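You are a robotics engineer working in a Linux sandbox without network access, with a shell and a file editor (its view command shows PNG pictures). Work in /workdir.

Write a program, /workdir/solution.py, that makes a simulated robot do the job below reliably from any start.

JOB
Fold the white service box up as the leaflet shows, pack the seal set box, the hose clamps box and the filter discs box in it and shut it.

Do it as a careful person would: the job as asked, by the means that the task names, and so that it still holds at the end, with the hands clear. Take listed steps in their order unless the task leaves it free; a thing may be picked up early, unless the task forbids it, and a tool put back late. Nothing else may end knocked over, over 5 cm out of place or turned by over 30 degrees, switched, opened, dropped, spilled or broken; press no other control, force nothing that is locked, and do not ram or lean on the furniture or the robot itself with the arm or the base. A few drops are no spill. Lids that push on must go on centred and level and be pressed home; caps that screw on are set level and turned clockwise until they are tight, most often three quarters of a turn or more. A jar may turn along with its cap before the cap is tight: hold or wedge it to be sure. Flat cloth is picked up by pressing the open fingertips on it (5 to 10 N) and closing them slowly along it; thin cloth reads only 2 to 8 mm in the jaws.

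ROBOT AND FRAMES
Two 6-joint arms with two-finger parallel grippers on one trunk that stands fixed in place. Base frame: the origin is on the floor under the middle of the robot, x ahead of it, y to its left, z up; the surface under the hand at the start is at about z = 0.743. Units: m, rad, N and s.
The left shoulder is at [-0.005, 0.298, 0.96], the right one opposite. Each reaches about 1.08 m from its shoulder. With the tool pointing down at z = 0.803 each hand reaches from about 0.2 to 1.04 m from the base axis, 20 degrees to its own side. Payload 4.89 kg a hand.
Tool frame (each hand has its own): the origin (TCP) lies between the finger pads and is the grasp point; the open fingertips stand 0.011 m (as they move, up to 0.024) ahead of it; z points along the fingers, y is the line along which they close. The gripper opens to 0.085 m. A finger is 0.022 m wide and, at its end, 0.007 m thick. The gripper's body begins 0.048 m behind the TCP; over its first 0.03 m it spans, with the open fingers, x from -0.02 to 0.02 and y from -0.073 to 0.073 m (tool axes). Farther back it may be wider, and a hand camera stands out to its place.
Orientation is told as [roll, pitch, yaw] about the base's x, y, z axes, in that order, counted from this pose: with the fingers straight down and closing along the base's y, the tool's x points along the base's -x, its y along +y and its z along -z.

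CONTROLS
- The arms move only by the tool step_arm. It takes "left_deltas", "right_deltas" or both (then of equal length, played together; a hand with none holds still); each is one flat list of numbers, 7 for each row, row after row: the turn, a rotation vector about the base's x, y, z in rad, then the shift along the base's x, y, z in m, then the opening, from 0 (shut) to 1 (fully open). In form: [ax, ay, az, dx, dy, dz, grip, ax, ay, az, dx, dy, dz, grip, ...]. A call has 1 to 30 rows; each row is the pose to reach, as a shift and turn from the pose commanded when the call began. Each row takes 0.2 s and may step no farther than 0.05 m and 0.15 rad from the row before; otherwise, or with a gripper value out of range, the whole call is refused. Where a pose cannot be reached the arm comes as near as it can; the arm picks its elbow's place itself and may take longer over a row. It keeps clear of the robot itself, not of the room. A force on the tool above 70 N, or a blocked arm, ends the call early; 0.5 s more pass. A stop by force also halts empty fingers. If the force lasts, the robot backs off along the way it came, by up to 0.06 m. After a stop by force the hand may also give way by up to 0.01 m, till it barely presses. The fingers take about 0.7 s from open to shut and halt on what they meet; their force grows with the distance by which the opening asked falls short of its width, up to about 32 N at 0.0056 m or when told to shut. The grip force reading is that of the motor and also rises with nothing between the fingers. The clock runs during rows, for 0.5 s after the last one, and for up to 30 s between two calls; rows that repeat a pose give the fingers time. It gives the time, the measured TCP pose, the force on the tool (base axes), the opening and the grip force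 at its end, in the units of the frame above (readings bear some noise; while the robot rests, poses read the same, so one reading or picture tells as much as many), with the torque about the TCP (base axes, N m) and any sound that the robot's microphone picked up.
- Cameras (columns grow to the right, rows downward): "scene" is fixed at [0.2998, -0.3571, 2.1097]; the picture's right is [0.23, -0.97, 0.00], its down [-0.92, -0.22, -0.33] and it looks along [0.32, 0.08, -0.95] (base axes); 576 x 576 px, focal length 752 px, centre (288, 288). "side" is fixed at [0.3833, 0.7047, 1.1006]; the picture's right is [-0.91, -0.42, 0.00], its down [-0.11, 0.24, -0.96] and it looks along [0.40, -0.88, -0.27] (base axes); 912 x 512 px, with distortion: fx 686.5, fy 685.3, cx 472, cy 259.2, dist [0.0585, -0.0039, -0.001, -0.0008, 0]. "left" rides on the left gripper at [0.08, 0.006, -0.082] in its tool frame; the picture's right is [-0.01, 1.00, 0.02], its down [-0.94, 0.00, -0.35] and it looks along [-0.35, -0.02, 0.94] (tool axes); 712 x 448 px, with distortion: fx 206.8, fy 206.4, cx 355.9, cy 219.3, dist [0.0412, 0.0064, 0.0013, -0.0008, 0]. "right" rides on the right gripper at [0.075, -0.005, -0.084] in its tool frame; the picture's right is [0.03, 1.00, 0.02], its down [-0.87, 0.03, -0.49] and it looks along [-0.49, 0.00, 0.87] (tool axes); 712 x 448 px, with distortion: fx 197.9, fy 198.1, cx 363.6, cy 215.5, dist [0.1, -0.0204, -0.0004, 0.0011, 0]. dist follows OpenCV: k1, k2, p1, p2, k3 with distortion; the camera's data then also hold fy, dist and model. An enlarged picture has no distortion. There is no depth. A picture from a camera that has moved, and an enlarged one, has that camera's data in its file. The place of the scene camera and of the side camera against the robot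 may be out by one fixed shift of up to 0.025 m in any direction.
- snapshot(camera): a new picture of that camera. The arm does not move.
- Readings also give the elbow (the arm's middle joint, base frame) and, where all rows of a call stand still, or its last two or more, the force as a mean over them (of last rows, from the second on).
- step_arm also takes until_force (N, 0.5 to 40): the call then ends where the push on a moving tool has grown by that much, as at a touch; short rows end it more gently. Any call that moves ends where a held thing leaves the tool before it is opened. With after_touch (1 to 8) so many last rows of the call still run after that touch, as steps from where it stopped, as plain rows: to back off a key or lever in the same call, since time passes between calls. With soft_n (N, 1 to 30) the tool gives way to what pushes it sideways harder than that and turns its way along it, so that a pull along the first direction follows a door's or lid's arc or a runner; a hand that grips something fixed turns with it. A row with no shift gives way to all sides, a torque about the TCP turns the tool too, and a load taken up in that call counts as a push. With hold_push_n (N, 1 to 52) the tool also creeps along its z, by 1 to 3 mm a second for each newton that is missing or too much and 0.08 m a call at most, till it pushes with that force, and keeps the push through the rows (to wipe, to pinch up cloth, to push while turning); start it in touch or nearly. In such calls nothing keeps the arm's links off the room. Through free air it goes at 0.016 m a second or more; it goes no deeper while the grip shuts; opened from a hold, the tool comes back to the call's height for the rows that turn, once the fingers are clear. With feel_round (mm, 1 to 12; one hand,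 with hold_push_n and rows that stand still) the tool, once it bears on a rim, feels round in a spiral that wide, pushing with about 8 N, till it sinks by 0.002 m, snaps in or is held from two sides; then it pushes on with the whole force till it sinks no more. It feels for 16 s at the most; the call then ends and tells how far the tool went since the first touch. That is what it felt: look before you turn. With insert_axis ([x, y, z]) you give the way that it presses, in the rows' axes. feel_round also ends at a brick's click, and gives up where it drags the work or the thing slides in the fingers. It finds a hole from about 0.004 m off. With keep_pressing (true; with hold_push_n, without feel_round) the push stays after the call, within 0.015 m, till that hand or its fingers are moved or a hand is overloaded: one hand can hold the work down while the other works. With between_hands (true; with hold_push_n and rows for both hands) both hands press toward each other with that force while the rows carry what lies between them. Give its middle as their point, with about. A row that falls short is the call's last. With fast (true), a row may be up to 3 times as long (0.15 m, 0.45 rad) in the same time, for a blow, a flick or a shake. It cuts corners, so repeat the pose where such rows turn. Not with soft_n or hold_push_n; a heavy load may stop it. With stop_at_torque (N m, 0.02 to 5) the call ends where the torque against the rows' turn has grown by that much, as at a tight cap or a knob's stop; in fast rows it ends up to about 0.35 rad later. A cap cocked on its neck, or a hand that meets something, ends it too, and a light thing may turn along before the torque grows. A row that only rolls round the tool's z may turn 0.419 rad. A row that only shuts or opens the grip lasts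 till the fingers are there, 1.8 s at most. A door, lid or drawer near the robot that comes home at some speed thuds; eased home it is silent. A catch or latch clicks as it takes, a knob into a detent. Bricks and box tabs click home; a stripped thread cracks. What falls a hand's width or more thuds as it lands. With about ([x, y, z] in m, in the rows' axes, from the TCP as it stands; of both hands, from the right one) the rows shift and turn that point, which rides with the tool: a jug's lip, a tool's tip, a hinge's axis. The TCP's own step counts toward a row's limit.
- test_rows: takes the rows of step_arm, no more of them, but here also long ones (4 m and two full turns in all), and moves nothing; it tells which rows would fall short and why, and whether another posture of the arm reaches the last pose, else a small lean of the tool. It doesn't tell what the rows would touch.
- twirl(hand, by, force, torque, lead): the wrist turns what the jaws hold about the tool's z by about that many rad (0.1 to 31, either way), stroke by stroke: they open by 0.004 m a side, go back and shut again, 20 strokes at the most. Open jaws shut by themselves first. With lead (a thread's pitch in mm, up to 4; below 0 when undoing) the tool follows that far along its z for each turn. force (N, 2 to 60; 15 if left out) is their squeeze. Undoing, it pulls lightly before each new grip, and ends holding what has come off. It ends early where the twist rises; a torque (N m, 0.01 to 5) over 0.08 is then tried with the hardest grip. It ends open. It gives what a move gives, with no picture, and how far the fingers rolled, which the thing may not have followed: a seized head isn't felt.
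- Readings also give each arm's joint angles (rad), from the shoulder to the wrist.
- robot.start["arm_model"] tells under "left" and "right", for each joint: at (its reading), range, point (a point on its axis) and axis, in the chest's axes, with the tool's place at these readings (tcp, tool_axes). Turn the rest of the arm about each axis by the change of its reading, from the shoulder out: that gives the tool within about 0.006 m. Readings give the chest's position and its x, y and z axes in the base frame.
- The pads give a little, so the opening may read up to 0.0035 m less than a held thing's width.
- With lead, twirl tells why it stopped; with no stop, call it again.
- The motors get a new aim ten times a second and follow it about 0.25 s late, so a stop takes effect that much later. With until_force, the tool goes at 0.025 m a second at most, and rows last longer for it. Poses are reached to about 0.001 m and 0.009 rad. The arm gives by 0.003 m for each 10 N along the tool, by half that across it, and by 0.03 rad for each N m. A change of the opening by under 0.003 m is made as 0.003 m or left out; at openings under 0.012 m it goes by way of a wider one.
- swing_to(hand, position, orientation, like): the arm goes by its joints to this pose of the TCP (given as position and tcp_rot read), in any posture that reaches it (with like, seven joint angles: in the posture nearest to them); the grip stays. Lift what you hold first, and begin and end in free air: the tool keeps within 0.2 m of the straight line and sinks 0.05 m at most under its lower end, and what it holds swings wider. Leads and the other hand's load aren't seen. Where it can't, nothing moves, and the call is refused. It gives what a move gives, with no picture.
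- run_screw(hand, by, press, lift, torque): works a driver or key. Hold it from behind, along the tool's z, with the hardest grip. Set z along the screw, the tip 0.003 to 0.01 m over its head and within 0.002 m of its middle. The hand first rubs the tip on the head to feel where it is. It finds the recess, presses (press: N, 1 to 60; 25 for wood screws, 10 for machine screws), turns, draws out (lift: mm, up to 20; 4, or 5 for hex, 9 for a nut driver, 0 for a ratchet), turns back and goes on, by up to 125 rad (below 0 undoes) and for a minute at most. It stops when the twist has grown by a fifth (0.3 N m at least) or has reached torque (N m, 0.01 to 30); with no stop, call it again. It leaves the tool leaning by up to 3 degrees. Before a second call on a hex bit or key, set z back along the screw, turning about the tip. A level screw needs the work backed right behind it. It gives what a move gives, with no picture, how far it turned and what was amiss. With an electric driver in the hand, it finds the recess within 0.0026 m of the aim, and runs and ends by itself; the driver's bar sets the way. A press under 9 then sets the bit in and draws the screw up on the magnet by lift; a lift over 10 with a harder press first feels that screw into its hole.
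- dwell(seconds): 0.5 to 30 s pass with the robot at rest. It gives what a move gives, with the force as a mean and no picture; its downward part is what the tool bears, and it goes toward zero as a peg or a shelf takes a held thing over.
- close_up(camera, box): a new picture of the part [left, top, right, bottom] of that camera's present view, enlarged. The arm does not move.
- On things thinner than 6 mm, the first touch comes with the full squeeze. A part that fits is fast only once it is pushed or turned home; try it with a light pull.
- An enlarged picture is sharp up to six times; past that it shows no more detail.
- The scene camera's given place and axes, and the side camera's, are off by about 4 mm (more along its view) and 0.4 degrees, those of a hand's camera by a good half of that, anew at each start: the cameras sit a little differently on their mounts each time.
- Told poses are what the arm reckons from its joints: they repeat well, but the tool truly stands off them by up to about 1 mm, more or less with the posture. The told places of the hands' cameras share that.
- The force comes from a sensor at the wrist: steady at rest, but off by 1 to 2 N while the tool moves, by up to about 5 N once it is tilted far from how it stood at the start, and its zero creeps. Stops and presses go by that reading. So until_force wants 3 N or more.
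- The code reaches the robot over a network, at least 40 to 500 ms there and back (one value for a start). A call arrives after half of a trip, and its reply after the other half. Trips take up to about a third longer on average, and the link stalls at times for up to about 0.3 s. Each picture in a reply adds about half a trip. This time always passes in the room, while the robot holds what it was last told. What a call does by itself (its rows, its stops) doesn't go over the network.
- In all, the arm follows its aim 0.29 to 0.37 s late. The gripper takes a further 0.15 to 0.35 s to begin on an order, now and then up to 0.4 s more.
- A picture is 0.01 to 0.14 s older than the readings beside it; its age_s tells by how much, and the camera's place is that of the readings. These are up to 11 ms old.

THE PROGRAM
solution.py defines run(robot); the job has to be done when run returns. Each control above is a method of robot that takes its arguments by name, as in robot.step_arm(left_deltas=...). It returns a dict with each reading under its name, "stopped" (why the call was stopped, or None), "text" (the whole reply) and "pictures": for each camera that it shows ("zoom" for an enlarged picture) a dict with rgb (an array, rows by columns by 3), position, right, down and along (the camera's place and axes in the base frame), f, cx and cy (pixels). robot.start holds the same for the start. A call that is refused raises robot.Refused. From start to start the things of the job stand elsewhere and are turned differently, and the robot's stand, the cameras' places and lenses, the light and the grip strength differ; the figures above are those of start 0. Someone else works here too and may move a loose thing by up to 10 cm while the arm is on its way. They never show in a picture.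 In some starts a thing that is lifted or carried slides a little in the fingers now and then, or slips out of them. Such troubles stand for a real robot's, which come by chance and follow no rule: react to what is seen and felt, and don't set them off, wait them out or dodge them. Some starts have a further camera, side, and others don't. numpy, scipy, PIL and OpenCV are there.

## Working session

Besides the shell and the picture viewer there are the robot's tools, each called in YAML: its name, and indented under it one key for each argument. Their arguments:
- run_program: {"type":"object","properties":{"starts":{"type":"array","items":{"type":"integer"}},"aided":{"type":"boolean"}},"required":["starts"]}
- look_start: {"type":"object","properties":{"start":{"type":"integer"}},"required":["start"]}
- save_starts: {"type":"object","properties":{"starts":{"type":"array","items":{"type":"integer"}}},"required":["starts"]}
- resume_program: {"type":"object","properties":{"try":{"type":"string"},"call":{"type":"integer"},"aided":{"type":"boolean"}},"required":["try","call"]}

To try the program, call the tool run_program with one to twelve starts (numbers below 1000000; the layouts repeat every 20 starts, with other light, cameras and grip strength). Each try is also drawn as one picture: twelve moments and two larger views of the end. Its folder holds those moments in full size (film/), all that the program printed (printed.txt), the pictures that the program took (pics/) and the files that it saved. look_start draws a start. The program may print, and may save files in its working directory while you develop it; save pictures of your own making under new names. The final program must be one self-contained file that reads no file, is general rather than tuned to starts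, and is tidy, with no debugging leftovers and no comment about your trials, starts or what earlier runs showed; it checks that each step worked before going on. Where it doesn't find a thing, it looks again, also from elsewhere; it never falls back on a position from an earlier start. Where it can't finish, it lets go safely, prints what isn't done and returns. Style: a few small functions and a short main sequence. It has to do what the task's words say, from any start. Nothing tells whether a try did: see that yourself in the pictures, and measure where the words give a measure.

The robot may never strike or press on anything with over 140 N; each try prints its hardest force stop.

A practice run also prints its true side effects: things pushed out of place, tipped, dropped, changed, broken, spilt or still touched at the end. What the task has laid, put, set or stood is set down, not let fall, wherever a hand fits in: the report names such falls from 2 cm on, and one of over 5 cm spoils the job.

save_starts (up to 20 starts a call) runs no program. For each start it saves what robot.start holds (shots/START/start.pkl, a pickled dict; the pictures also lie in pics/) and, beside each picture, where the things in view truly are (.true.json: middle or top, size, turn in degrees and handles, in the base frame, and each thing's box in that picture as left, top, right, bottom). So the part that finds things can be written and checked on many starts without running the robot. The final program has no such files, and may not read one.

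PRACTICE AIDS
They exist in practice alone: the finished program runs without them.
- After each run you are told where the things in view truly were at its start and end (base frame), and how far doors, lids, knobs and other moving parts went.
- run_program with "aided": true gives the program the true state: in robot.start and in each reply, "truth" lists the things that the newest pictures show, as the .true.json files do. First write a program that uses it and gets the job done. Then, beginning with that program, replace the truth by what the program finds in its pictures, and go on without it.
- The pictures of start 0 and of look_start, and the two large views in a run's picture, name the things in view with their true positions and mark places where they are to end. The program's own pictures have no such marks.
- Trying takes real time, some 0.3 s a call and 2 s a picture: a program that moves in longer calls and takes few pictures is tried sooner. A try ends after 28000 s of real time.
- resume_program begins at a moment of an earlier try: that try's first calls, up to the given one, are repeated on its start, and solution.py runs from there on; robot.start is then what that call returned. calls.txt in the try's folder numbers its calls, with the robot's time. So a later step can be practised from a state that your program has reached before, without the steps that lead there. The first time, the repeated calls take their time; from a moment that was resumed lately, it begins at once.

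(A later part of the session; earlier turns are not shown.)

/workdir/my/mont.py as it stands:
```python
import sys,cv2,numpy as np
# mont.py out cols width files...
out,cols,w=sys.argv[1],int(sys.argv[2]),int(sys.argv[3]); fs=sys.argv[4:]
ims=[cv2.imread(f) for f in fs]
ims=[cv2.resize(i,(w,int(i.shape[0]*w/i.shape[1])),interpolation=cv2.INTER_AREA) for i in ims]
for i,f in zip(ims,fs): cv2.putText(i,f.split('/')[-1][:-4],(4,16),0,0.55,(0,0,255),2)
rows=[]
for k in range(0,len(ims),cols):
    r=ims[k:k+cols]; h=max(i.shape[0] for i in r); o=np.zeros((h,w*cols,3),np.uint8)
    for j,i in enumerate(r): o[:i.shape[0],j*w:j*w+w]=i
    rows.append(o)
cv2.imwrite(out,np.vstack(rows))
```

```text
truly, at the start (base frame, m): white service box middle [0.679, -0.151, 0.745], turned -32.0 degrees; seal set box middle [0.77, -0.555, 0.752], turned -166.0 degrees; white service box inside top [0.68, -0.149, 0.746], turned -32.0 degrees; hose clamps box middle [0.725, -0.455, 0.753], turned 131.0 degrees; filter discs box middle [0.6, -0.465, 0.752], turned 48.0 degrees; white service box left side middle [0.573, -0.086, 0.745], turned to -0.0 degrees (shut 90.0, open 0.0); white service box left back ear middle [0.627, 0.002, 0.745], turned to 0.0 degrees (shut 90.0, open 0.0); white service box left front ear middle [0.519, -0.173, 0.745], turned to -0.0 degrees (shut 90.0, open 0.0); white service box back wall middle [0.736, -0.058, 0.745], turned to -0.0 degrees (shut 90.0, open 0.0); white service box left lid wing middle [0.698, 0.092, 0.745], turned to 0.0 degrees (shut 90.0, open 0.0); white service box front wall middle [0.621, -0.244, 0.745], turned to -0.0 degrees (shut 90.0, open 0.0); white service box lid middle [0.791, 0.031, 0.745], turned to -0.0 degrees (shut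 90.0, open 0.0); white service box wall top middle [0.602, -0.274, 0.745], turned to -0.0 degrees (shut 90.0, open 0.0); white service box inner wall middle [0.584, -0.304, 0.745], turned to -0.0 degrees (shut 90.0, open 0.0); white service box right side middle [0.784, -0.216, 0.745], turned to -0.0 degrees (shut 90.0, open 0.0); white service box right back ear middle [0.838, -0.129, 0.745], turned to 0.0 degrees (shut 90.0, open 0.0)
truly, at the end (base frame, m): white service box middle [0.686, 0.049, 0.745], turned -15.0 degrees; seal set box middle [0.637, 0.063, 0.755], turned -104.0 degrees; white service box inside top [0.687, 0.051, 0.746], turned -15.0 degrees; hose clamps box middle [0.722, 0.076, 0.756], turned 166.0 degrees; filter discs box middle [0.703, 0.018, 0.755], turned -105.0 degrees; white service box lid middle [0.688, 0.056, 0.808], turned to 93.6 degrees (shut 90.0, open 0.0); white service box back wall middle [0.706, 0.125, 0.778], turned to 88.2 degrees (shut 90.0, open 0.0); white service box right back ear middle [0.765, 0.105, 0.778], turned to 90.2 degrees (shut 90.0, open 0.0); white service box left back ear middle [0.645, 0.136, 0.777], turned to 90.3 degrees (shut 90.0, open 0.0); white service box wall top middle [0.668, -0.022, 0.81], turned to 89.7 degrees (shut 90.0, open 0.0); white service box right lid wing middle [0.77, 0.032, 0.783], turned to 94.2 degrees (shut 90.0, open 0.0); white service box left lid wing middle [0.605, 0.075, 0.783], turned to 93.8 degrees (shut 90.0, open 0.0); white service box right side middle [0.775, 0.026, 0.778], turned to 89.6 degrees (shut 90.0, open 0.0); white service box left side middle [0.598, 0.072, 0.778], turned to 90.0 degrees (shut 90.0, open 0.0); white service box front wall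 middle [0.667, -0.025, 0.778], turned to 89.6 degrees (shut 90.0, open 0.0); white service box lid flap middle [0.67, -0.014, 0.778], turned to 86.3 degrees (shut 90.0, open 0.0)
truly, parts that move: white service box left side turns from 90 (shut) to 0 (open) degrees: -0 at the start, -0 to 148.9 on the way, 90 at the end; white service box left back ear turns from 90 (shut) to 0 (open) degrees: 0 at the start, -35.3 to 159.6 on the way, 90.3 at the end; white service box left front ear turns from 90 (shut) to 0 (open) degrees: -0 at the start, -35.3 to 160 on the way, 89.6 at the end; white service box back wall turns from 90 (shut) to 0 (open) degrees: -0 at the start, -0 to 90.4 on the way, 88.2 at the end; white service box left lid wing turns from 90 (shut) to 0 (open) degrees: 0 at the start, 0 to 160.1 on the way, 93.8 at the end; white service box front wall turns from 90 (shut) to 0 (open) degrees: -0 at the start, -0 to 90.5 on the way, 89.6 at the end; white service box lid turns from 90 (shut) to 0 (open) degrees: -0 at the start, -0 to 93.6 on the way, 93.6 at the end; white service box wall top turns from 90 (shut) to 0 (open) degrees: -0 at the start, -0 to 97.8 on the way, 89.7 at the end
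The box is folded, packed and shut.

start 160: the program ran to its end; ended at 1306 s after 523 calls; force stops 0; side effects: none; picture: runs/102_start160/film.png
truly, at the start (base frame, m): white service box middle [0.679, -0.151, 0.745], turned -32.0 degrees; seal set box middle [0.77, -0.555, 0.752], turned -166.0 degrees; white service box inside top [0.68, -0.149, 0.746], turned -32.0 degrees; hose clamps box middle [0.725, -0.455, 0.753], turned 131.0 degrees; filter discs box middle [0.6, -0.465, 0.752], turned 48.0 degrees; white service box left side middle [0.573, -0.086, 0.745], turned to -0.0 degrees (shut 90.0, open 0.0); white service box left front ear middle [0.519, -0.173, 0.745], turned to -0.0 degrees (shut 90.0, open 0.0); white service box left back ear middle [0.627, 0.002, 0.745], turned to 0.0 degrees (shut 90.0, open 0.0); white service box inner wall middle [0.584, -0.304, 0.745], turned to -0.0 degrees (shut 90.0, open 0.0); white service box front wall middle [0.621, -0.244, 0.745], turned to -0.0 degrees (shut 90.0, open 0.0); white service box left lid wing middle [0.698, 0.092, 0.745], turned to 0.0 degrees (shut 90.0, open 0.0); white service box back wall middle [0.736, -0.058, 0.745], turned to -0.0 degrees (shut 90.0, open 0.0); white service box wall top middle [0.602, -0.274, 0.745], turned to -0.0 degrees (shut 90.0, open 0.0); white service box lid middle [0.791, 0.031, 0.745], turned to -0.0 degrees (shut 90.0, open 0.0); white service box right side middle [0.784, -0.216, 0.745], turned to -0.0 degrees (shut 90.0, open 0.0); white service box right front ear middle [0.73, -0.303, 0.745], turned to -0.0 degrees (shut 90.0, open 0.0)
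truly, at the end (base frame, m): white service box middle [0.694, 0.047, 0.745], turned -13.0 degrees; seal set box middle [0.647, 0.06, 0.755], turned -102.0 degrees; white service box inside top [0.694, 0.049, 0.746], turned -13.0 degrees; hose clamps box middle [0.728, 0.074, 0.756], turned 167.0 degrees; filter discs box middle [0.714, 0.017, 0.755], turned -103.0 degrees; white service box lid middle [0.695, 0.054, 0.807], turned to 94.1 degrees (shut 90.0, open 0.0); white service box back wall middle [0.711, 0.122, 0.778], turned to 88.4 degrees (shut 90.0, open 0.0); white service box left back ear middle [0.65, 0.131, 0.778], turned to 91.9 degrees (shut 90.0, open 0.0); white service box right back ear middle [0.771, 0.104, 0.778], turned to 90.3 degrees (shut 90.0, open 0.0); white service box wall top middle [0.677, -0.025, 0.81], turned to 91.7 degrees (shut 90.0, open 0.0); white service box left lid wing middle [0.612, 0.07, 0.782], turned to 95.2 degrees (shut 90.0, open 0.0); white service box right lid wing middle [0.777, 0.032, 0.782], turned to 94.6 degrees (shut 90.0, open 0.0); white service box left side middle [0.604, 0.068, 0.778], turned to 89.8 degrees (shut 90.0, open 0.0); white service box right side middle [0.783, 0.026, 0.778], turned to 89.7 degrees (shut 90.0, open 0.0); white service box front wall middle [0.676, -0.028, 0.778], turned to 89.6 degrees (shut 90.0, open 0.0); white service box lid flap middle [0.679, -0.017, 0.776], turned to 85.8 degrees (shut 90.0, open 0.0)
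truly, parts that move: white service box left side turns from 90 (shut) to 0 (open) degrees: -0 at the start, -0 to 150.7 on the way, 89.8 at the end; white service box left front ear turns from 90 (shut) to 0 (open) degrees: -0 at the start, -43 to 159.6 on the way, 89.6 at the end; white service box left back ear turns from 90 (shut) to 0 (open) degrees: 0 at the start, -42.9 to 159.7 on the way, 91.9 at the end; white service box inner wall turns from 90 (shut) to 0 (open) degrees: -0 at the start, -0 to 100.8 on the way, 87.7 at the end; white service box front wall turns from 90 (shut) to 0 (open) degrees: -0 at the start, -0 to 90.4 on the way, 89.6 at the end; white service box left lid wing turns from 90 (shut) to 0 (open) degrees: 0 at the start, 0 to 162.3 on the way, 95.2 at the end; white service box back wall turns from 90 (shut) to 0 (open) degrees: -0 at the start, -0 to 90.4 on the way, 88.4 at the end; white service box wall top turns from 90 (shut) to 0 (open) degrees: -0 at the start, -0 to 96.7 on the way, 91.7 at the end
The try to raise the front wall did not work.
The box is folded, packed and shut.
```

View /workdir/runs/102_start125/film.png

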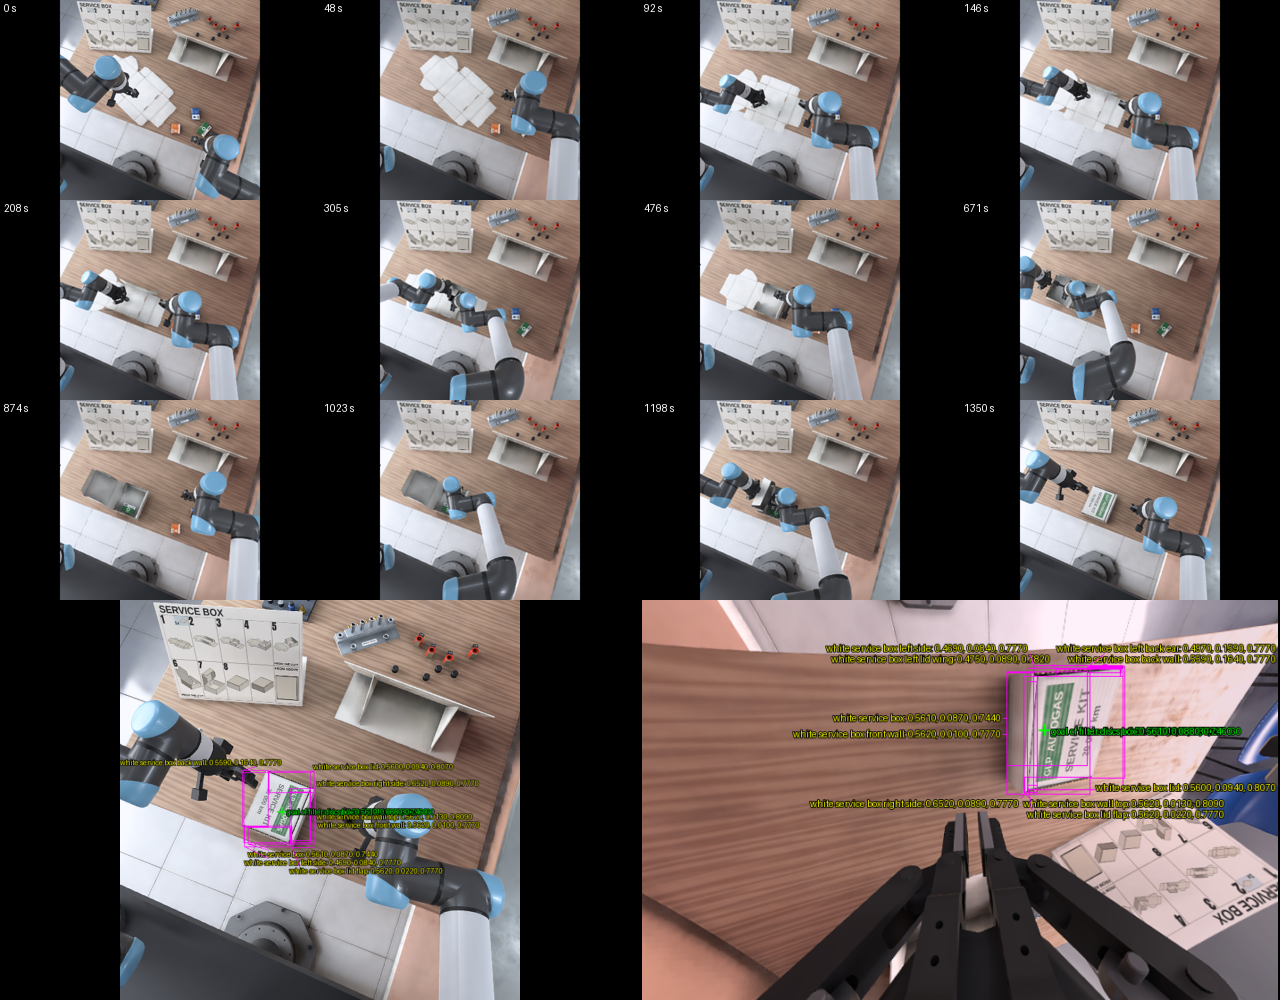

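```bash
cd /workdir && python3 my/mont.py my/a.png 4 480 $(for d in runs/102_*; do ls $d/pics/*_left.png | tail -1; done) $(ls runs/102_start125/pics/*_left.png | tail -5 | head -2); ls runs/102_start125/pics/*.png | tail -12
```

```text
runs/102_start125/pics/492_left.png
runs/102_start125/pics/499_left.png
runs/102_start125/pics/500_right.png
runs/102_start125/pics/519_left.png
runs/102_start125/pics/521_left.png
runs/102_start125/pics/525_right.png
runs/102_start125/pics/527_right.png
runs/102_start125/pics/529_right.png
runs/102_start125/pics/535_left.png
runs/102_start125/pics/536_right.png
runs/102_start125/pics/555_left.png
runs/102_start125/pics/557_left.png
```

View /workdir/my/a.png

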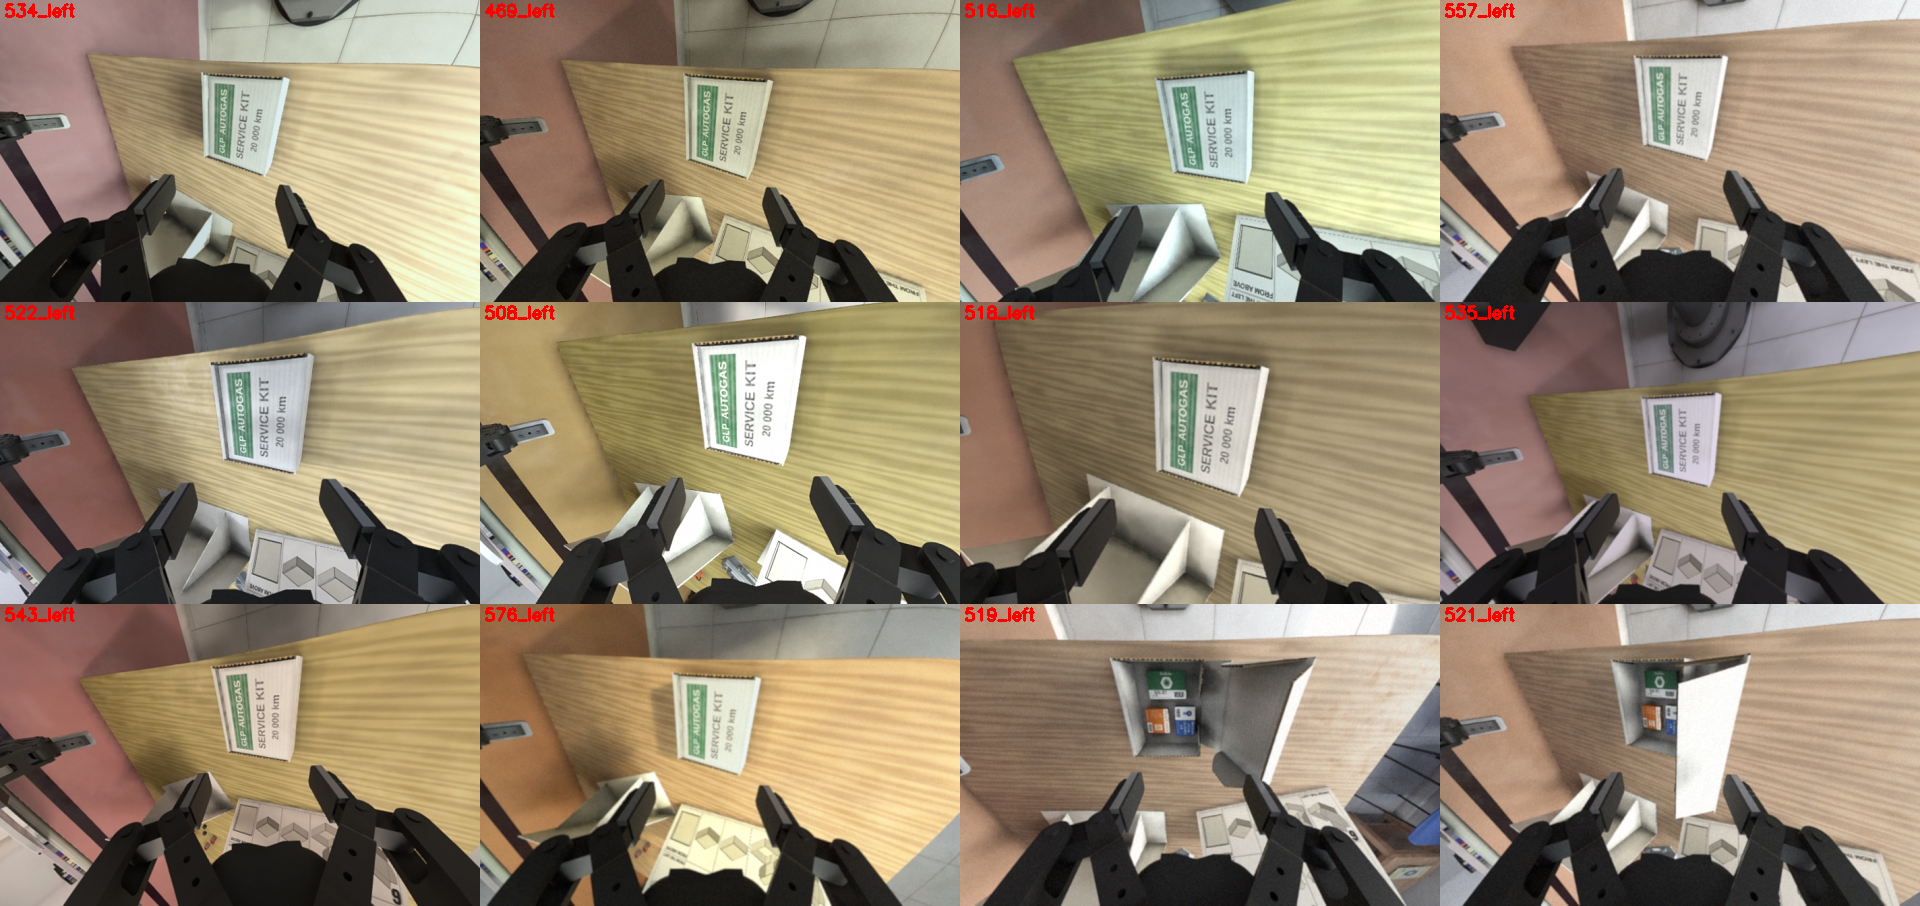

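run_program:
  starts: [130,131,132,133,134,135,136,137,138,139,141]

```text
start 130: the program ran to its end; ended at 1488 s after 533 calls; force stops 0; side effects: none; picture: runs/103_start130/film.png
truly, at the start (base frame, m): white service box middle [0.613, -0.114, 0.74], turned -22.0 degrees; seal set box middle [0.791, -0.306, 0.747], turned -178.0 degrees; white service box inside top [0.614, -0.113, 0.741], turned -22.0 degrees; hose clamps box middle [0.858, -0.426, 0.747], turned -174.0 degrees; filter discs box middle [0.665, -0.498, 0.747], turned 36.0 degrees; white service box left back ear middle [0.538, 0.028, 0.74], turned to 0.0 degrees (shut 90.0, open 0.0); white service box left side middle [0.499, -0.067, 0.74], turned to -0.0 degrees (shut 90.0, open 0.0); white service box inner wall middle [0.544, -0.281, 0.74], turned to -0.0 degrees (shut 90.0, open 0.0); white service box back wall middle [0.655, -0.013, 0.74], turned to -0.0 degrees (shut 90.0, open 0.0); white service box wall top middle [0.558, -0.248, 0.74], turned to -0.0 degrees (shut 90.0, open 0.0); white service box left lid wing middle [0.593, 0.129, 0.74], turned to 0.0 degrees (shut 90.0, open 0.0); white service box left front ear middle [0.46, -0.162, 0.74], turned to -0.0 degrees (shut 90.0, open 0.0); white service box lid middle [0.695, 0.083, 0.74], turned to -0.0 degrees (shut 90.0, open 0.0); white service box front wall middle [0.572, -0.215, 0.74], turned to -0.0 degrees (shut 90.0, open 0.0); white service box right back ear middle [0.767, -0.067, 0.74], turned to 0.0 degrees (shut 90.0, open 0.0); white service box right front ear middle [0.689, -0.257, 0.74], turned to -0.0 degrees (shut 90.0, open 0.0)
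truly, at the end (base frame, m): white service box middle [0.598, 0.086, 0.74], turned 0.0 degrees; seal set box middle [0.551, 0.088, 0.75], turned -90.0 degrees; white service box inside top [0.598, 0.088, 0.741], turned 0.0 degrees; hose clamps box middle [0.625, 0.121, 0.75], turned 180.0 degrees; filter discs box middle [0.622, 0.062, 0.75], turned 180.0 degrees; white service box lid middle [0.598, 0.093, 0.802], turned to 93.9 degrees (shut 90.0, open 0.0); white service box back wall middle [0.598, 0.164, 0.773], turned to 88.4 degrees (shut 90.0, open 0.0); white service box left back ear middle [0.536, 0.159, 0.773], turned to 91.1 degrees (shut 90.0, open 0.0); white service box right back ear middle [0.66, 0.158, 0.773], turned to 92.0 degrees (shut 90.0, open 0.0); white service box left lid wing middle [0.513, 0.091, 0.777], turned to 95.0 degrees (shut 90.0, open 0.0); white service box right lid wing middle [0.683, 0.09, 0.777], turned to 94.6 degrees (shut 90.0, open 0.0); white service box wall top middle [0.598, 0.013, 0.805], turned to 89.3 degrees (shut 90.0, open 0.0); white service box left side middle [0.506, 0.086, 0.773], turned to 89.7 degrees (shut 90.0, open 0.0); white service box right side middle [0.69, 0.086, 0.773], turned to 89.7 degrees (shut 90.0, open 0.0); white service box lid flap middle [0.598, 0.021, 0.771], turned to 86.0 degrees (shut 90.0, open 0.0); white service box inner wall middle [0.598, 0.016, 0.773], turned to 90.1 degrees (shut 90.0, open 0.0)
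truly, parts that move: white service box left back ear turns from 90 (shut) to 0 (open) degrees: 0 at the start, -43.8 to 160 on the way, 91.1 at the end; white service box left side turns from 90 (shut) to 0 (open) degrees: -0 at the start, -0 to 150.9 on the way, 89.7 at the end; white service box inner wall turns from 90 (shut) to 0 (open) degrees: -0 at the start, -0 to 110.1 on the way, 90.1 at the end; white service box back wall turns from 90 (shut) to 0 (open) degrees: -0 at the start, -0 to 90.5 on the way, 88.4 at the end; white service box wall top turns from 90 (shut) to 0 (open) degrees: -0 at the start, -0 to 93.5 on the way, 89.3 at the end; white service box left lid wing turns from 90 (shut) to 0 (open) degrees: 0 at the start, 0 to 161.3 on the way, 95 at the end; white service box left front ear turns from 90 (shut) to 0 (open) degrees: -0 at the start, -43.9 to 159.9 on the way, 89.6 at the end; white service box lid turns from 90 (shut) to 0 (open) degrees: -0 at the start, -0 to 93.9 on the way, 93.9 at the end
The try to lock the inner wall did not work.
The box is folded, packed and shut.

start 131: the program ran to its end; ended at 1096 s after 429 calls; force stops 0; side effects: none; picture: runs/103_start131/film.png
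truly, at the start (base frame, m): white service box middle [0.691, 0.121, 0.745], turned -8.0 degrees; seal set box middle [0.711, -0.23, 0.753], turned -87.0 degrees; white service box inside top [0.691, 0.123, 0.746], turned -8.0 degrees; hose clamps box middle [0.804, -0.129, 0.753], turned -159.0 degrees; filter discs box middle [0.864, -0.046, 0.752], turned 101.0 degrees; white service box back wall middle [0.706, 0.229, 0.745], turned to -0.0 degrees (shut 90.0, open 0.0); white service box left back ear middle [0.583, 0.241, 0.745], turned to 0.0 degrees (shut 90.0, open 0.0); white service box lid middle [0.721, 0.332, 0.745], turned to -0.0 degrees (shut 90.0, open 0.0); white service box left lid wing middle [0.612, 0.352, 0.745], turned to 0.0 degrees (shut 90.0, open 0.0); white service box left side middle [0.568, 0.139, 0.745], turned to -0.0 degrees (shut 90.0, open 0.0); white service box right back ear middle [0.828, 0.205, 0.745], turned to 0.0 degrees (shut 90.0, open 0.0); white service box right lid wing middle [0.832, 0.32, 0.745], turned to 0.0 degrees (shut 90.0, open 0.0); white service box right side middle [0.813, 0.103, 0.745], turned to -0.0 degrees (shut 90.0, open 0.0); white service box lid flap middle [0.736, 0.431, 0.745], turned to -0.0 degrees (shut 90.0, open 0.0); white service box front wall middle [0.675, 0.013, 0.745], turned to -0.0 degrees (shut 90.0, open 0.0); white service box inner wall middle [0.664, -0.057, 0.745], turned to -0.0 degrees (shut 90.0, open 0.0)
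truly, at the end (base frame, m): white service box middle [0.586, 0.122, 0.745], turned 11.0 degrees; seal set box middle [0.536, 0.113, 0.756], turned 101.0 degrees; white service box inside top [0.585, 0.123, 0.746], turned 11.0 degrees; hose clamps box middle [0.603, 0.161, 0.756], turned -168.0 degrees; filter discs box middle [0.616, 0.098, 0.755], turned -78.0 degrees; white service box lid middle [0.584, 0.128, 0.808], turned to 93.3 degrees (shut 90.0, open 0.0); white service box back wall middle [0.57, 0.198, 0.777], turned to 88.2 degrees (shut 90.0, open 0.0); white service box right back ear middle [0.632, 0.205, 0.777], turned to 90.9 degrees (shut 90.0, open 0.0); white service box left back ear middle [0.511, 0.181, 0.777], turned to 91.1 degrees (shut 90.0, open 0.0); white service box right lid wing middle [0.668, 0.142, 0.783], turned to 94.1 degrees (shut 90.0, open 0.0); white service box left lid wing middle [0.502, 0.109, 0.783], turned to 95.3 degrees (shut 90.0, open 0.0); white service box wall top middle [0.6, 0.049, 0.81], turned to 90.5 degrees (shut 90.0, open 0.0); white service box right side middle [0.676, 0.14, 0.777], turned to 89.6 degrees (shut 90.0, open 0.0); white service box left side middle [0.496, 0.104, 0.777], turned to 90.1 degrees (shut 90.0, open 0.0); white service box lid flap middle [0.598, 0.058, 0.778], turned to 86.7 degrees (shut 90.0, open 0.0); white service box front wall middle [0.601, 0.046, 0.777], turned to 89.6 degrees (shut 90.0, open 0.0)
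truly, parts that move: white service box back wall turns from 90 (shut) to 0 (open) degrees: -0 at the start, -0 to 90.4 on the way, 88.2 at the end; white service box left back ear turns from 90 (shut) to 0 (open) degrees: 0 at the start, -44.1 to 159.1 on the way, 91.1 at the end; white service box lid turns from 90 (shut) to 0 (open) degrees: -0 at the start, -0 to 93.3 on the way, 93.3 at the end; white service box left lid wing turns from 90 (shut) to 0 (open) degrees: 0 at the start, 0 to 162.5 on the way, 95.3 at the end; white service box left side turns from 90 (shut) to 0 (open) degrees: -0 at the start, -0 to 151 on the way, 90.1 at the end; white service box right back ear turns from 90 (shut) to 0 (open) degrees: 0 at the start, -29.1 to 161.6 on the way, 90.9 at the end; white service box right lid wing turns from 90 (shut) to 0 (open) degrees: 0 at the start, 0 to 160.5 on the way, 94.1 at the end; white service box right side turns from 90 (shut) to 0 (open) degrees: -0 at the start, -0 to 147.5 on the way, 89.6 at the end
The box is folded, packed and shut.

start 132: the program ran to its end; ended at 1541 s after 544 calls; force stops 0; side effects: none; picture: runs/103_start132/film.png
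truly, at the start (base frame, m): white service box middle [0.664, -0.08, 0.745], turned -16.0 degrees; seal set box middle [0.45, -0.34, 0.753], turned 116.0 degrees; white service box inside top [0.665, -0.079, 0.747], turned -16.0 degrees; hose clamps box middle [0.65, -0.386, 0.753], turned -88.0 degrees; filter discs box middle [0.537, -0.382, 0.753], turned -112.0 degrees; white service box left back ear middle [0.572, 0.052, 0.745], turned to 0.0 degrees (shut 90.0, open 0.0); white service box left lid wing middle [0.615, 0.158, 0.745], turned to 0.0 degrees (shut 90.0, open 0.0); white service box back wall middle [0.694, 0.025, 0.745], turned to -0.0 degrees (shut 90.0, open 0.0); white service box lid middle [0.721, 0.125, 0.745], turned to -0.0 degrees (shut 90.0, open 0.0); white service box left side middle [0.545, -0.047, 0.745], turned to -0.0 degrees (shut 90.0, open 0.0); white service box lid flap middle [0.748, 0.221, 0.745], turned to -0.0 degrees (shut 90.0, open 0.0); white service box inner wall middle [0.616, -0.254, 0.745], turned to -0.0 degrees (shut 90.0, open 0.0); white service box right lid wing middle [0.83, 0.099, 0.745], turned to 0.0 degrees (shut 90.0, open 0.0); white service box left front ear middle [0.517, -0.146, 0.745], turned to -0.0 degrees (shut 90.0, open 0.0); white service box right back ear middle [0.811, -0.015, 0.745], turned to 0.0 degrees (shut 90.0, open 0.0); white service box wall top middle [0.625, -0.22, 0.745], turned to -0.0 degrees (shut 90.0, open 0.0)
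truly, at the end (base frame, m): white service box middle [0.569, 0.12, 0.745], turned -8.0 degrees; seal set box middle [0.517, 0.128, 0.756], turned -99.0 degrees; white service box inside top [0.569, 0.122, 0.747], turned -8.0 degrees; hose clamps box middle [0.601, 0.15, 0.756], turned -9.0 degrees; filter discs box middle [0.589, 0.093, 0.756], turned 80.0 degrees; white service box lid middle [0.57, 0.127, 0.808], turned to 93.9 degrees (shut 90.0, open 0.0); white service box back wall middle [0.581, 0.197, 0.778], turned to 88.3 degrees (shut 90.0, open 0.0); white service box left back ear middle [0.518, 0.201, 0.778], turned to 91.9 degrees (shut 90.0, open 0.0); white service box right back ear middle [0.641, 0.183, 0.778], turned to 91.8 degrees (shut 90.0, open 0.0); white service box left lid wing middle [0.486, 0.137, 0.783], turned to 95.7 degrees (shut 90.0, open 0.0); white service box right lid wing middle [0.653, 0.112, 0.783], turned to 95.6 degrees (shut 90.0, open 0.0); white service box wall top middle [0.558, 0.048, 0.81], turned to 91.7 degrees (shut 90.0, open 0.0); white service box left side middle [0.479, 0.134, 0.778], turned to 90.0 degrees (shut 90.0, open 0.0); white service box right side middle [0.66, 0.107, 0.778], turned to 89.8 degrees (shut 90.0, open 0.0); white service box lid flap middle [0.56, 0.056, 0.777], turned to 86.1 degrees (shut 90.0, open 0.0); white service box front wall middle [0.558, 0.044, 0.778], turned to 89.6 degrees (shut 90.0, open 0.0)
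truly, parts that move: white service box left back ear turns from 90 (shut) to 0 (open) degrees: 0 at the start, -43.7 to 160.5 on the way, 91.9 at the end; white service box left lid wing turns from 90 (shut) to 0 (open) degrees: 0 at the start, 0 to 162.5 on the way, 95.7 at the end; white service box back wall turns from 90 (shut) to 0 (open) degrees: -0 at the start, -0 to 90.5 on the way, 88.3 at the end; white service box lid turns from 90 (shut) to 0 (open) degrees: -0 at the start, -0 to 93.9 on the way, 93.9 at the end; white service box left side turns from 90 (shut) to 0 (open) degrees: -0 at the start, -0 to 150.9 on the way, 90 at the end; white service box lid flap turns from 90 (shut) to 0 (open) degrees: -0 at the start, -0 to 109.7 on the way, 86.1 at the end; white service box inner wall turns from 90 (shut) to 0 (open) degrees: -0 at the start, -0 to 99.5 on the way, 87.7 at the end; white service box right lid wing turns from 90 (shut) to 0 (open) degrees: 0 at the start, 0 to 162.2 on the way, 95.6 at the end
The box is folded, packed and shut.

start 133: the program ran to its end; ended at 1598 s after 544 calls; force stops 2, the hardest at 99 N; side effects: none; picture: runs/103_start133/film.png
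truly, at the start (base frame, m): white service box middle [0.744, 0.125, 0.732], turned -2.0 degrees; seal set box middle [0.673, -0.241, 0.74], turned -151.0 degrees; white service box inside top [0.744, 0.127, 0.733], turned -2.0 degrees; hose clamps box middle [0.9, -0.269, 0.739], turned -39.0 degrees; filter discs box middle [0.767, -0.209, 0.739], turned 77.0 degrees; white service box left side middle [0.62, 0.129, 0.732], turned to -0.0 degrees (shut 90.0, open 0.0); white service box left back ear middle [0.623, 0.231, 0.732], turned to 0.0 degrees (shut 90.0, open 0.0); white service box left front ear middle [0.617, 0.026, 0.732], turned to -0.0 degrees (shut 90.0, open 0.0); white service box left lid wing middle [0.638, 0.345, 0.732], turned to 0.0 degrees (shut 90.0, open 0.0); white service box back wall middle [0.747, 0.234, 0.732], turned to -0.0 degrees (shut 90.0, open 0.0); white service box front wall middle [0.741, 0.016, 0.732], turned to -0.0 degrees (shut 90.0, open 0.0); white service box wall top middle [0.739, -0.02, 0.732], turned to -0.0 degrees (shut 90.0, open 0.0); white service box lid middle [0.75, 0.338, 0.732], turned to -0.0 degrees (shut 90.0, open 0.0); white service box inner wall middle [0.738, -0.055, 0.732], turned to -0.0 degrees (shut 90.0, open 0.0); white service box right side middle [0.868, 0.122, 0.732], turned to -0.0 degrees (shut 90.0, open 0.0)
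truly, at the end (base frame, m): white service box middle [0.658, 0.086, 0.732], turned 4.0 degrees; seal set box middle [0.608, 0.087, 0.743], turned -86.0 degrees; white service box inside top [0.658, 0.087, 0.733], turned 4.0 degrees; hose clamps box middle [0.683, 0.123, 0.742], turned 5.0 degrees; filter discs box middle [0.685, 0.062, 0.742], turned -86.0 degrees; white service box lid flap middle [0.65, 0.208, 0.937], turned to 60.5 degrees (shut 90.0, open 0.0); white service box lid middle [0.649, 0.218, 0.849], turned to 34.6 degrees (shut 90.0, open 0.0); white service box left lid wing middle [0.565, 0.189, 0.857], turned to 92.3 degrees (shut 90.0, open 0.0); white service box right lid wing middle [0.736, 0.2, 0.857], turned to 93.6 degrees (shut 90.0, open 0.0); white service box wall top middle [0.663, 0.012, 0.797], turned to 92.4 degrees (shut 90.0, open 0.0); white service box front wall middle [0.663, 0.009, 0.764], turned to 89.6 degrees (shut 90.0, open 0.0); white service box inner wall middle [0.663, 0.016, 0.764], turned to 87.0 degrees (shut 90.0, open 0.0); white service box left front ear middle [0.601, 0.008, 0.764], turned to 89.6 degrees (shut 90.0, open 0.0); white service box right front ear middle [0.725, 0.017, 0.764], turned to 89.6 degrees (shut 90.0, open 0.0); white service box left back ear middle [0.591, 0.155, 0.764], turned to 89.7 degrees (shut 90.0, open 0.0); white service box right back ear middle [0.715, 0.163, 0.764], turned to 89.7 degrees (shut 90.0, open 0.0)
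truly, parts that move: white service box left side turns from 90 (shut) to 0 (open) degrees: -0 at the start, -0 to 152.4 on the way, 89.6 at the end; white service box left back ear turns from 90 (shut) to 0 (open) degrees: 0 at the start, -49.2 to 159.9 on the way, 89.7 at the end; white service box left front ear turns from 90 (shut) to 0 (open) degrees: -0 at the start, -49.3 to 159.5 on the way, 89.6 at the end; white service box left lid wing turns from 90 (shut) to 0 (open) degrees: 0 at the start, 0 to 157.4 on the way, 92.3 at the end; white service box back wall turns from 90 (shut) to 0 (open) degrees: -0 at the start, -1 to 90.4 on the way, 89 at the end; white service box front wall turns from 90 (shut) to 0 (open) degrees: -0 at the start, -0 to 90.5 on the way, 89.6 at the end; white service box wall top turns from 90 (shut) to 0 (open) degrees: -0 at the start, -0 to 97.9 on the way, 92.4 at the end; white service box lid turns from 90 (shut) to 0 (open) degrees: -0 at the start, -0 to 65.6 on the way, 34.6 at the end
The try to lock the inner wall broke off: stopped in row 1 (left hand): the force on the tool passed its limit at 70 N (the readings are from after the stop); the commanded pose is now the measured one.
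The try to lock the inner wall broke off: stopped in row 5 (left hand): the force on the tool passed its limit at 99 N (the readings are from after the stop); the commanded pose is now the measured one.
The try to shut the lid broke off: the right arm would come too near the wall.
The try to shut the lid broke off: the box has moved.
The try to shut the lid broke off: the right arm would come too near the wall.
The try to shut the lid broke off: the right arm would come too near the wall.
Stopped: could not shut the lid. Not done: shut the lid.

start 134: the program ran to its end; ended at 1118 s after 445 calls; force stops 0; side effects: none; picture: runs/103_start134/film.png
truly, at the start (base frame, m): white service box middle [0.535, -0.126, 0.734], turned -49.0 degrees; seal set box middle [0.464, -0.554, 0.741], turned 135.0 degrees; white service box inside top [0.536, -0.125, 0.736], turned -49.0 degrees; hose clamps box middle [0.586, -0.416, 0.742], turned 122.0 degrees; filter discs box middle [0.407, -0.386, 0.741], turned 147.0 degrees; white service box lid middle [0.695, 0.015, 0.734], turned to -0.0 degrees (shut 90.0, open 0.0); white service box back wall middle [0.617, -0.054, 0.734], turned to -0.0 degrees (shut 90.0, open 0.0); white service box left lid wing middle [0.624, 0.101, 0.734], turned to 0.0 degrees (shut 90.0, open 0.0); white service box left back ear middle [0.53, 0.035, 0.734], turned to 0.0 degrees (shut 90.0, open 0.0); white service box right lid wing middle [0.771, -0.067, 0.734], turned to 0.0 degrees (shut 90.0, open 0.0); white service box right back ear middle [0.694, -0.152, 0.734], turned to 0.0 degrees (shut 90.0, open 0.0); white service box lid flap middle [0.77, 0.08, 0.734], turned to -0.0 degrees (shut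 90.0, open 0.0); white service box left side middle [0.453, -0.033, 0.734], turned to -0.0 degrees (shut 90.0, open 0.0); white service box right side middle [0.617, -0.219, 0.734], turned to -0.0 degrees (shut 90.0, open 0.0); leaflet middle [0.946, 0.06, 0.865], turned -89.0 degrees; white service box front wall middle [0.453, -0.198, 0.734], turned to -0.0 degrees (shut 90.0, open 0.0)
truly, at the end (base frame, m): white service box middle [0.511, -0.042, 0.734], turned -18.0 degrees; seal set box middle [0.465, -0.029, 0.744], turned -107.0 degrees; white service box inside top [0.511, -0.041, 0.736], turned -18.0 degrees; hose clamps box middle [0.549, -0.018, 0.745], turned -18.0 degrees; filter discs box middle [0.527, -0.073, 0.744], turned -18.0 degrees; white service box lid middle [0.513, -0.036, 0.797], turned to 93.8 degrees (shut 90.0, open 0.0); white service box back wall middle [0.534, 0.032, 0.767], turned to 88.3 degrees (shut 90.0, open 0.0); white service box left back ear middle [0.474, 0.046, 0.767], turned to 91.1 degrees (shut 90.0, open 0.0); white service box right back ear middle [0.592, 0.008, 0.767], turned to 91.1 degrees (shut 90.0, open 0.0); white service box left lid wing middle [0.431, -0.012, 0.772], turned to 95.2 degrees (shut 90.0, open 0.0); white service box right lid wing middle [0.593, -0.064, 0.772], turned to 95.2 degrees (shut 90.0, open 0.0); white service box wall top middle [0.488, -0.112, 0.799], turned to 90.8 degrees (shut 90.0, open 0.0); white service box left side middle [0.423, -0.014, 0.767], turned to 89.9 degrees (shut 90.0, open 0.0); white service box right side middle [0.598, -0.07, 0.767], turned to 89.9 degrees (shut 90.0, open 0.0); white service box lid flap middle [0.491, -0.104, 0.766], turned to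 86.1 degrees (shut 90.0, open 0.0); white service box inner wall middle [0.489, -0.109, 0.767], turned to 88.5 degrees (shut 90.0, open 0.0)
truly, parts that move: white service box lid turns from 90 (shut) to 0 (open) degrees: -0 at the start, -0 to 93.8 on the way, 93.8 at the end; white service box back wall turns from 90 (shut) to 0 (open) degrees: -0 at the start, -0 to 90.4 on the way, 88.3 at the end; white service box left lid wing turns from 90 (shut) to 0 (open) degrees: 0 at the start, 0 to 162.2 on the way, 95.2 at the end; white service box left back ear turns from 90 (shut) to 0 (open) degrees: 0 at the start, -40.6 to 159.2 on the way, 91.1 at the end; white service box right lid wing turns from 90 (shut) to 0 (open) degrees: 0 at the start, 0 to 162.3 on the way, 95.2 at the end; white service box right back ear turns from 90 (shut) to 0 (open) degrees: 0 at the start, -40.9 to 159.4 on the way, 91.1 at the end; white service box lid flap turns from 90 (shut) to 0 (open) degrees: -0 at the start, -0 to 110.7 on the way, 86.1 at the end; white service box left side turns from 90 (shut) to 0 (open) degrees: -0 at the start, -0 to 150.2 on the way, 89.9 at the end
The box is folded, packed and shut.

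start 135: the program ran to its end; ended at 457 s after 153 calls; force stops 0; side effects: none; picture: runs/103_start135/film.png
truly, at the start (base frame, m): white service box middle [0.576, 0.096, 0.733], turned 158.0 degrees; seal set box middle [0.482, -0.33, 0.74], turned -141.0 degrees; white service box inside top [0.576, 0.095, 0.734], turned 158.0 degrees; hose clamps box middle [0.524, -0.446, 0.74], turned 78.0 degrees; filter discs box middle [0.652, -0.414, 0.74], turned 48.0 degrees; white service box right side middle [0.461, 0.143, 0.733], turned to -0.0 degrees (shut 90.0, open 0.0); white service box back wall middle [0.535, -0.005, 0.733], turned to -0.0 degrees (shut 90.0, open 0.0); white service box front wall middle [0.618, 0.197, 0.733], turned to -0.0 degrees (shut 90.0, open 0.0); white service box right back ear middle [0.423, 0.048, 0.733], turned to 0.0 degrees (shut 90.0, open 0.0); white service box right front ear middle [0.5, 0.238, 0.733], turned to -0.0 degrees (shut 90.0, open 0.0); white service box wall top middle [0.631, 0.231, 0.733], turned to -0.0 degrees (shut 90.0, open 0.0); white service box left side middle [0.691, 0.049, 0.733], turned to -0.0 degrees (shut 90.0, open 0.0); white service box left back ear middle [0.652, -0.046, 0.733], turned to 0.0 degrees (shut 90.0, open 0.0); white service box left front ear middle [0.73, 0.144, 0.733], turned to -0.0 degrees (shut 90.0, open 0.0); white service box inner wall middle [0.645, 0.263, 0.733], turned to -0.0 degrees (shut 90.0, open 0.0); white service box lid middle [0.496, -0.101, 0.733], turned to 0.0 degrees (shut 90.0, open 0.0)
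truly, at the end (base frame, m): white service box middle [0.541, 0.213, 0.733], turned -178.0 degrees; seal set box middle [0.482, -0.33, 0.74], turned -141.0 degrees; white service box inside top [0.541, 0.211, 0.734], turned -178.0 degrees; hose clamps box middle [0.524, -0.446, 0.74], turned 78.0 degrees; filter discs box middle [0.652, -0.414, 0.74], turned 48.0 degrees; white service box left back ear middle [0.606, 0.143, 0.766], turned to 93.3 degrees (shut 90.0, open 0.0); white service box right back ear middle [0.481, 0.141, 0.765], turned to 97.1 degrees (shut 90.0, open 0.0); white service box right front ear middle [0.477, 0.282, 0.765], turned to 93.2 degrees (shut 90.0, open 0.0); white service box left front ear middle [0.602, 0.286, 0.766], turned to 93.4 degrees (shut 90.0, open 0.0); white service box right side middle [0.449, 0.21, 0.765], turned to 89.7 degrees (shut 90.0, open 0.0); white service box left side middle [0.634, 0.216, 0.765], turned to 88.3 degrees (shut 90.0, open 0.0); white service box back wall middle [0.545, 0.104, 0.733], turned to 0.0 degrees (shut 90.0, open 0.0); white service box lid middle [0.548, 0.0, 0.733], turned to -0.0 degrees (shut 90.0, open 0.0); white service box front wall middle [0.537, 0.322, 0.733], turned to -0.0 degrees (shut 90.0, open 0.0); white service box wall top middle [0.536, 0.358, 0.733], turned to -0.0 degrees (shut 90.0, open 0.0); white service box right lid wing middle [0.437, -0.008, 0.733], turned to 0.0 degrees (shut 90.0, open 0.0)
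truly, parts that move: white service box right side turns from 90 (shut) to 0 (open) degrees: -0 at the start, -0 to 152.4 on the way, 89.7 at the end; white service box back wall turns from 90 (shut) to 0 (open) degrees: -0 at the start, -0 to -0 on the way, 0 at the end; white service box front wall turns from 90 (shut) to 0 (open) degrees: -0 at the start, -0 to -0 on the way, -0 at the end; white service box right back ear turns from 90 (shut) to 0 (open) degrees: 0 at the start, -49 to 162.1 on the way, 97.1 at the end; white service box right front ear turns from 90 (shut) to 0 (open) degrees: -0 at the start, -49 to 160 on the way, 93.2 at the end; white service box wall top turns from 90 (shut) to 0 (open) degrees: -0 at the start, -0 to -0 on the way, -0 at the end; white service box left side turns from 90 (shut) to 0 (open) degrees: -0 at the start, -0 to 150.2 on the way, 88.3 at the end; white service box left back ear turns from 90 (shut) to 0 (open) degrees: 0 at the start, -40.5 to 160 on the way, 93.3 at the end
The try to fold an ear in did not work.
The try to fold an ear in did not work.
The try to fold an ear in did not work.
The try to fold an ear in did not work.
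Stopped: could not fold an ear in. Not done: fold an ear in, raise the front wall, lock the inner wall, raise the back wall, lay the lid down, fold a wing in, fold a wing in, fold the flap in, set the tray down, pack the seal set box, pack the hose clamps box, pack the filter discs box, shut the lid.

start 136: the program ran to its end; ended at 1207 s after 445 calls; force stops 0; side effects: none; picture: runs/103_start136/film.png
truly, at the start (base frame, m): white service box middle [0.553, 0.05, 0.75], turned 5.0 degrees; seal set box middle [0.832, -0.101, 0.756], turned 94.0 degrees; white service box inside top [0.553, 0.051, 0.751], turned 5.0 degrees; hose clamps box middle [0.688, -0.184, 0.757], turned 161.0 degrees; filter discs box middle [0.582, -0.233, 0.757], turned 113.0 degrees; white service box back wall middle [0.543, 0.158, 0.75], turned to -0.0 degrees (shut 90.0, open 0.0); white service box right back ear middle [0.667, 0.163, 0.75], turned to 0.0 degrees (shut 90.0, open 0.0); white service box left back ear middle [0.42, 0.14, 0.75], turned to 0.0 degrees (shut 90.0, open 0.0); white service box lid middle [0.533, 0.262, 0.75], turned to -0.0 degrees (shut 90.0, open 0.0); white service box right side middle [0.676, 0.061, 0.75], turned to -0.0 degrees (shut 90.0, open 0.0); white service box left side middle [0.429, 0.038, 0.75], turned to -0.0 degrees (shut 90.0, open 0.0); white service box right lid wing middle [0.644, 0.276, 0.75], turned to 0.0 degrees (shut 90.0, open 0.0); white service box left lid wing middle [0.422, 0.255, 0.75], turned to 0.0 degrees (shut 90.0, open 0.0); white service box front wall middle [0.563, -0.059, 0.75], turned to -0.0 degrees (shut 90.0, open 0.0); white service box right front ear middle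 [0.686, -0.041, 0.75], turned to -0.0 degrees (shut 90.0, open 0.0); white service box left front ear middle [0.439, -0.064, 0.75], turned to -0.0 degrees (shut 90.0, open 0.0)
truly, at the end (base frame, m): white service box middle [0.593, 0.124, 0.75], turned 12.0 degrees; seal set box middle [0.541, 0.113, 0.759], turned 102.0 degrees; white service box inside top [0.592, 0.126, 0.751], turned 12.0 degrees; hose clamps box middle [0.612, 0.161, 0.76], turned -169.0 degrees; filter discs box middle [0.621, 0.105, 0.76], turned -79.0 degrees; white service box lid middle [0.591, 0.131, 0.812], turned to 94.0 degrees (shut 90.0, open 0.0); white service box back wall middle [0.577, 0.2, 0.782], turned to 88.4 degrees (shut 90.0, open 0.0); white service box left back ear middle [0.517, 0.182, 0.782], turned to 92.2 degrees (shut 90.0, open 0.0); white service box right back ear middle [0.638, 0.208, 0.782], turned to 92.0 degrees (shut 90.0, open 0.0); white service box left lid wing middle [0.509, 0.111, 0.787], turned to 95.1 degrees (shut 90.0, open 0.0); white service box wall top middle [0.608, 0.052, 0.815], turned to 91.0 degrees (shut 90.0, open 0.0); white service box right lid wing middle [0.675, 0.146, 0.787], turned to 95.0 degrees (shut 90.0, open 0.0); white service box left side middle [0.503, 0.105, 0.782], turned to 90.2 degrees (shut 90.0, open 0.0); white service box right side middle [0.682, 0.143, 0.782], turned to 89.9 degrees (shut 90.0, open 0.0); white service box lid flap middle [0.606, 0.06, 0.781], turned to 86.0 degrees (shut 90.0, open 0.0); white service box front wall middle [0.609, 0.049, 0.782], turned to 89.6 degrees (shut 90.0, open 0.0)
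truly, parts that move: white service box back wall turns from 90 (shut) to 0 (open) degrees: -0 at the start, -0 to 90.5 on the way, 88.4 at the end; white service box right back ear turns from 90 (shut) to 0 (open) degrees: 0 at the start, -34.6 to 160.1 on the way, 92 at the end; white service box left back ear turns from 90 (shut) to 0 (open) degrees: 0 at the start, -43.9 to 161.1 on the way, 92.2 at the end; white service box lid turns from 90 (shut) to 0 (open) degrees: -0 at the start, -0 to 94 on the way, 94 at the end; white service box right side turns from 90 (shut) to 0 (open) degrees: -0 at the start, -0 to 148.8 on the way, 89.9 at the end; white service box left side turns from 90 (shut) to 0 (open) degrees: -0 at the start, -0 to 151 on the way, 90.2 at the end; white service box right lid wing turns from 90 (shut) to 0 (open) degrees: 0 at the start, 0 to 161.5 on the way, 95 at the end; white service box left lid wing turns from 90 (shut) to 0 (open) degrees: 0 at the start, 0 to 161.6 on the way, 95.1 at the end
The box is folded, packed and shut.

start 137: the program ran to its end; ended at 1340 s after 485 calls; force stops 0; side effects: none; picture: runs/103_start137/film.png
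truly, at the start (base frame, m): white service box middle [0.657, -0.004, 0.734], turned 32.0 degrees; seal set box middle [0.879, -0.248, 0.742], turned -95.0 degrees; white service box inside top [0.656, -0.003, 0.735], turned 32.0 degrees; hose clamps box middle [0.59, -0.242, 0.742], turned -106.0 degrees; filter discs box middle [0.809, -0.328, 0.741], turned -71.0 degrees; white service box back wall middle [0.599, 0.089, 0.734], turned to -0.0 degrees (shut 90.0, open 0.0); white service box lid middle [0.545, 0.178, 0.734], turned to -0.0 degrees (shut 90.0, open 0.0); white service box right back ear middle [0.709, 0.148, 0.734], turned to 0.0 degrees (shut 90.0, open 0.0); white service box left back ear middle [0.497, 0.019, 0.734], turned to 0.0 degrees (shut 90.0, open 0.0); white service box right lid wing middle [0.638, 0.239, 0.734], turned to 0.0 degrees (shut 90.0, open 0.0); white service box left lid wing middle [0.448, 0.122, 0.734], turned to 0.0 degrees (shut 90.0, open 0.0); white service box right side middle [0.762, 0.061, 0.734], turned to -0.0 degrees (shut 90.0, open 0.0); white service box left side middle [0.551, -0.069, 0.734], turned to -0.0 degrees (shut 90.0, open 0.0); white service box left front ear middle [0.605, -0.156, 0.734], turned to -0.0 degrees (shut 90.0, open 0.0); white service box lid flap middle [0.493, 0.262, 0.734], turned to -0.0 degrees (shut 90.0, open 0.0); white service box front wall middle [0.714, -0.097, 0.734], turned to -0.0 degrees (shut 90.0, open 0.0)
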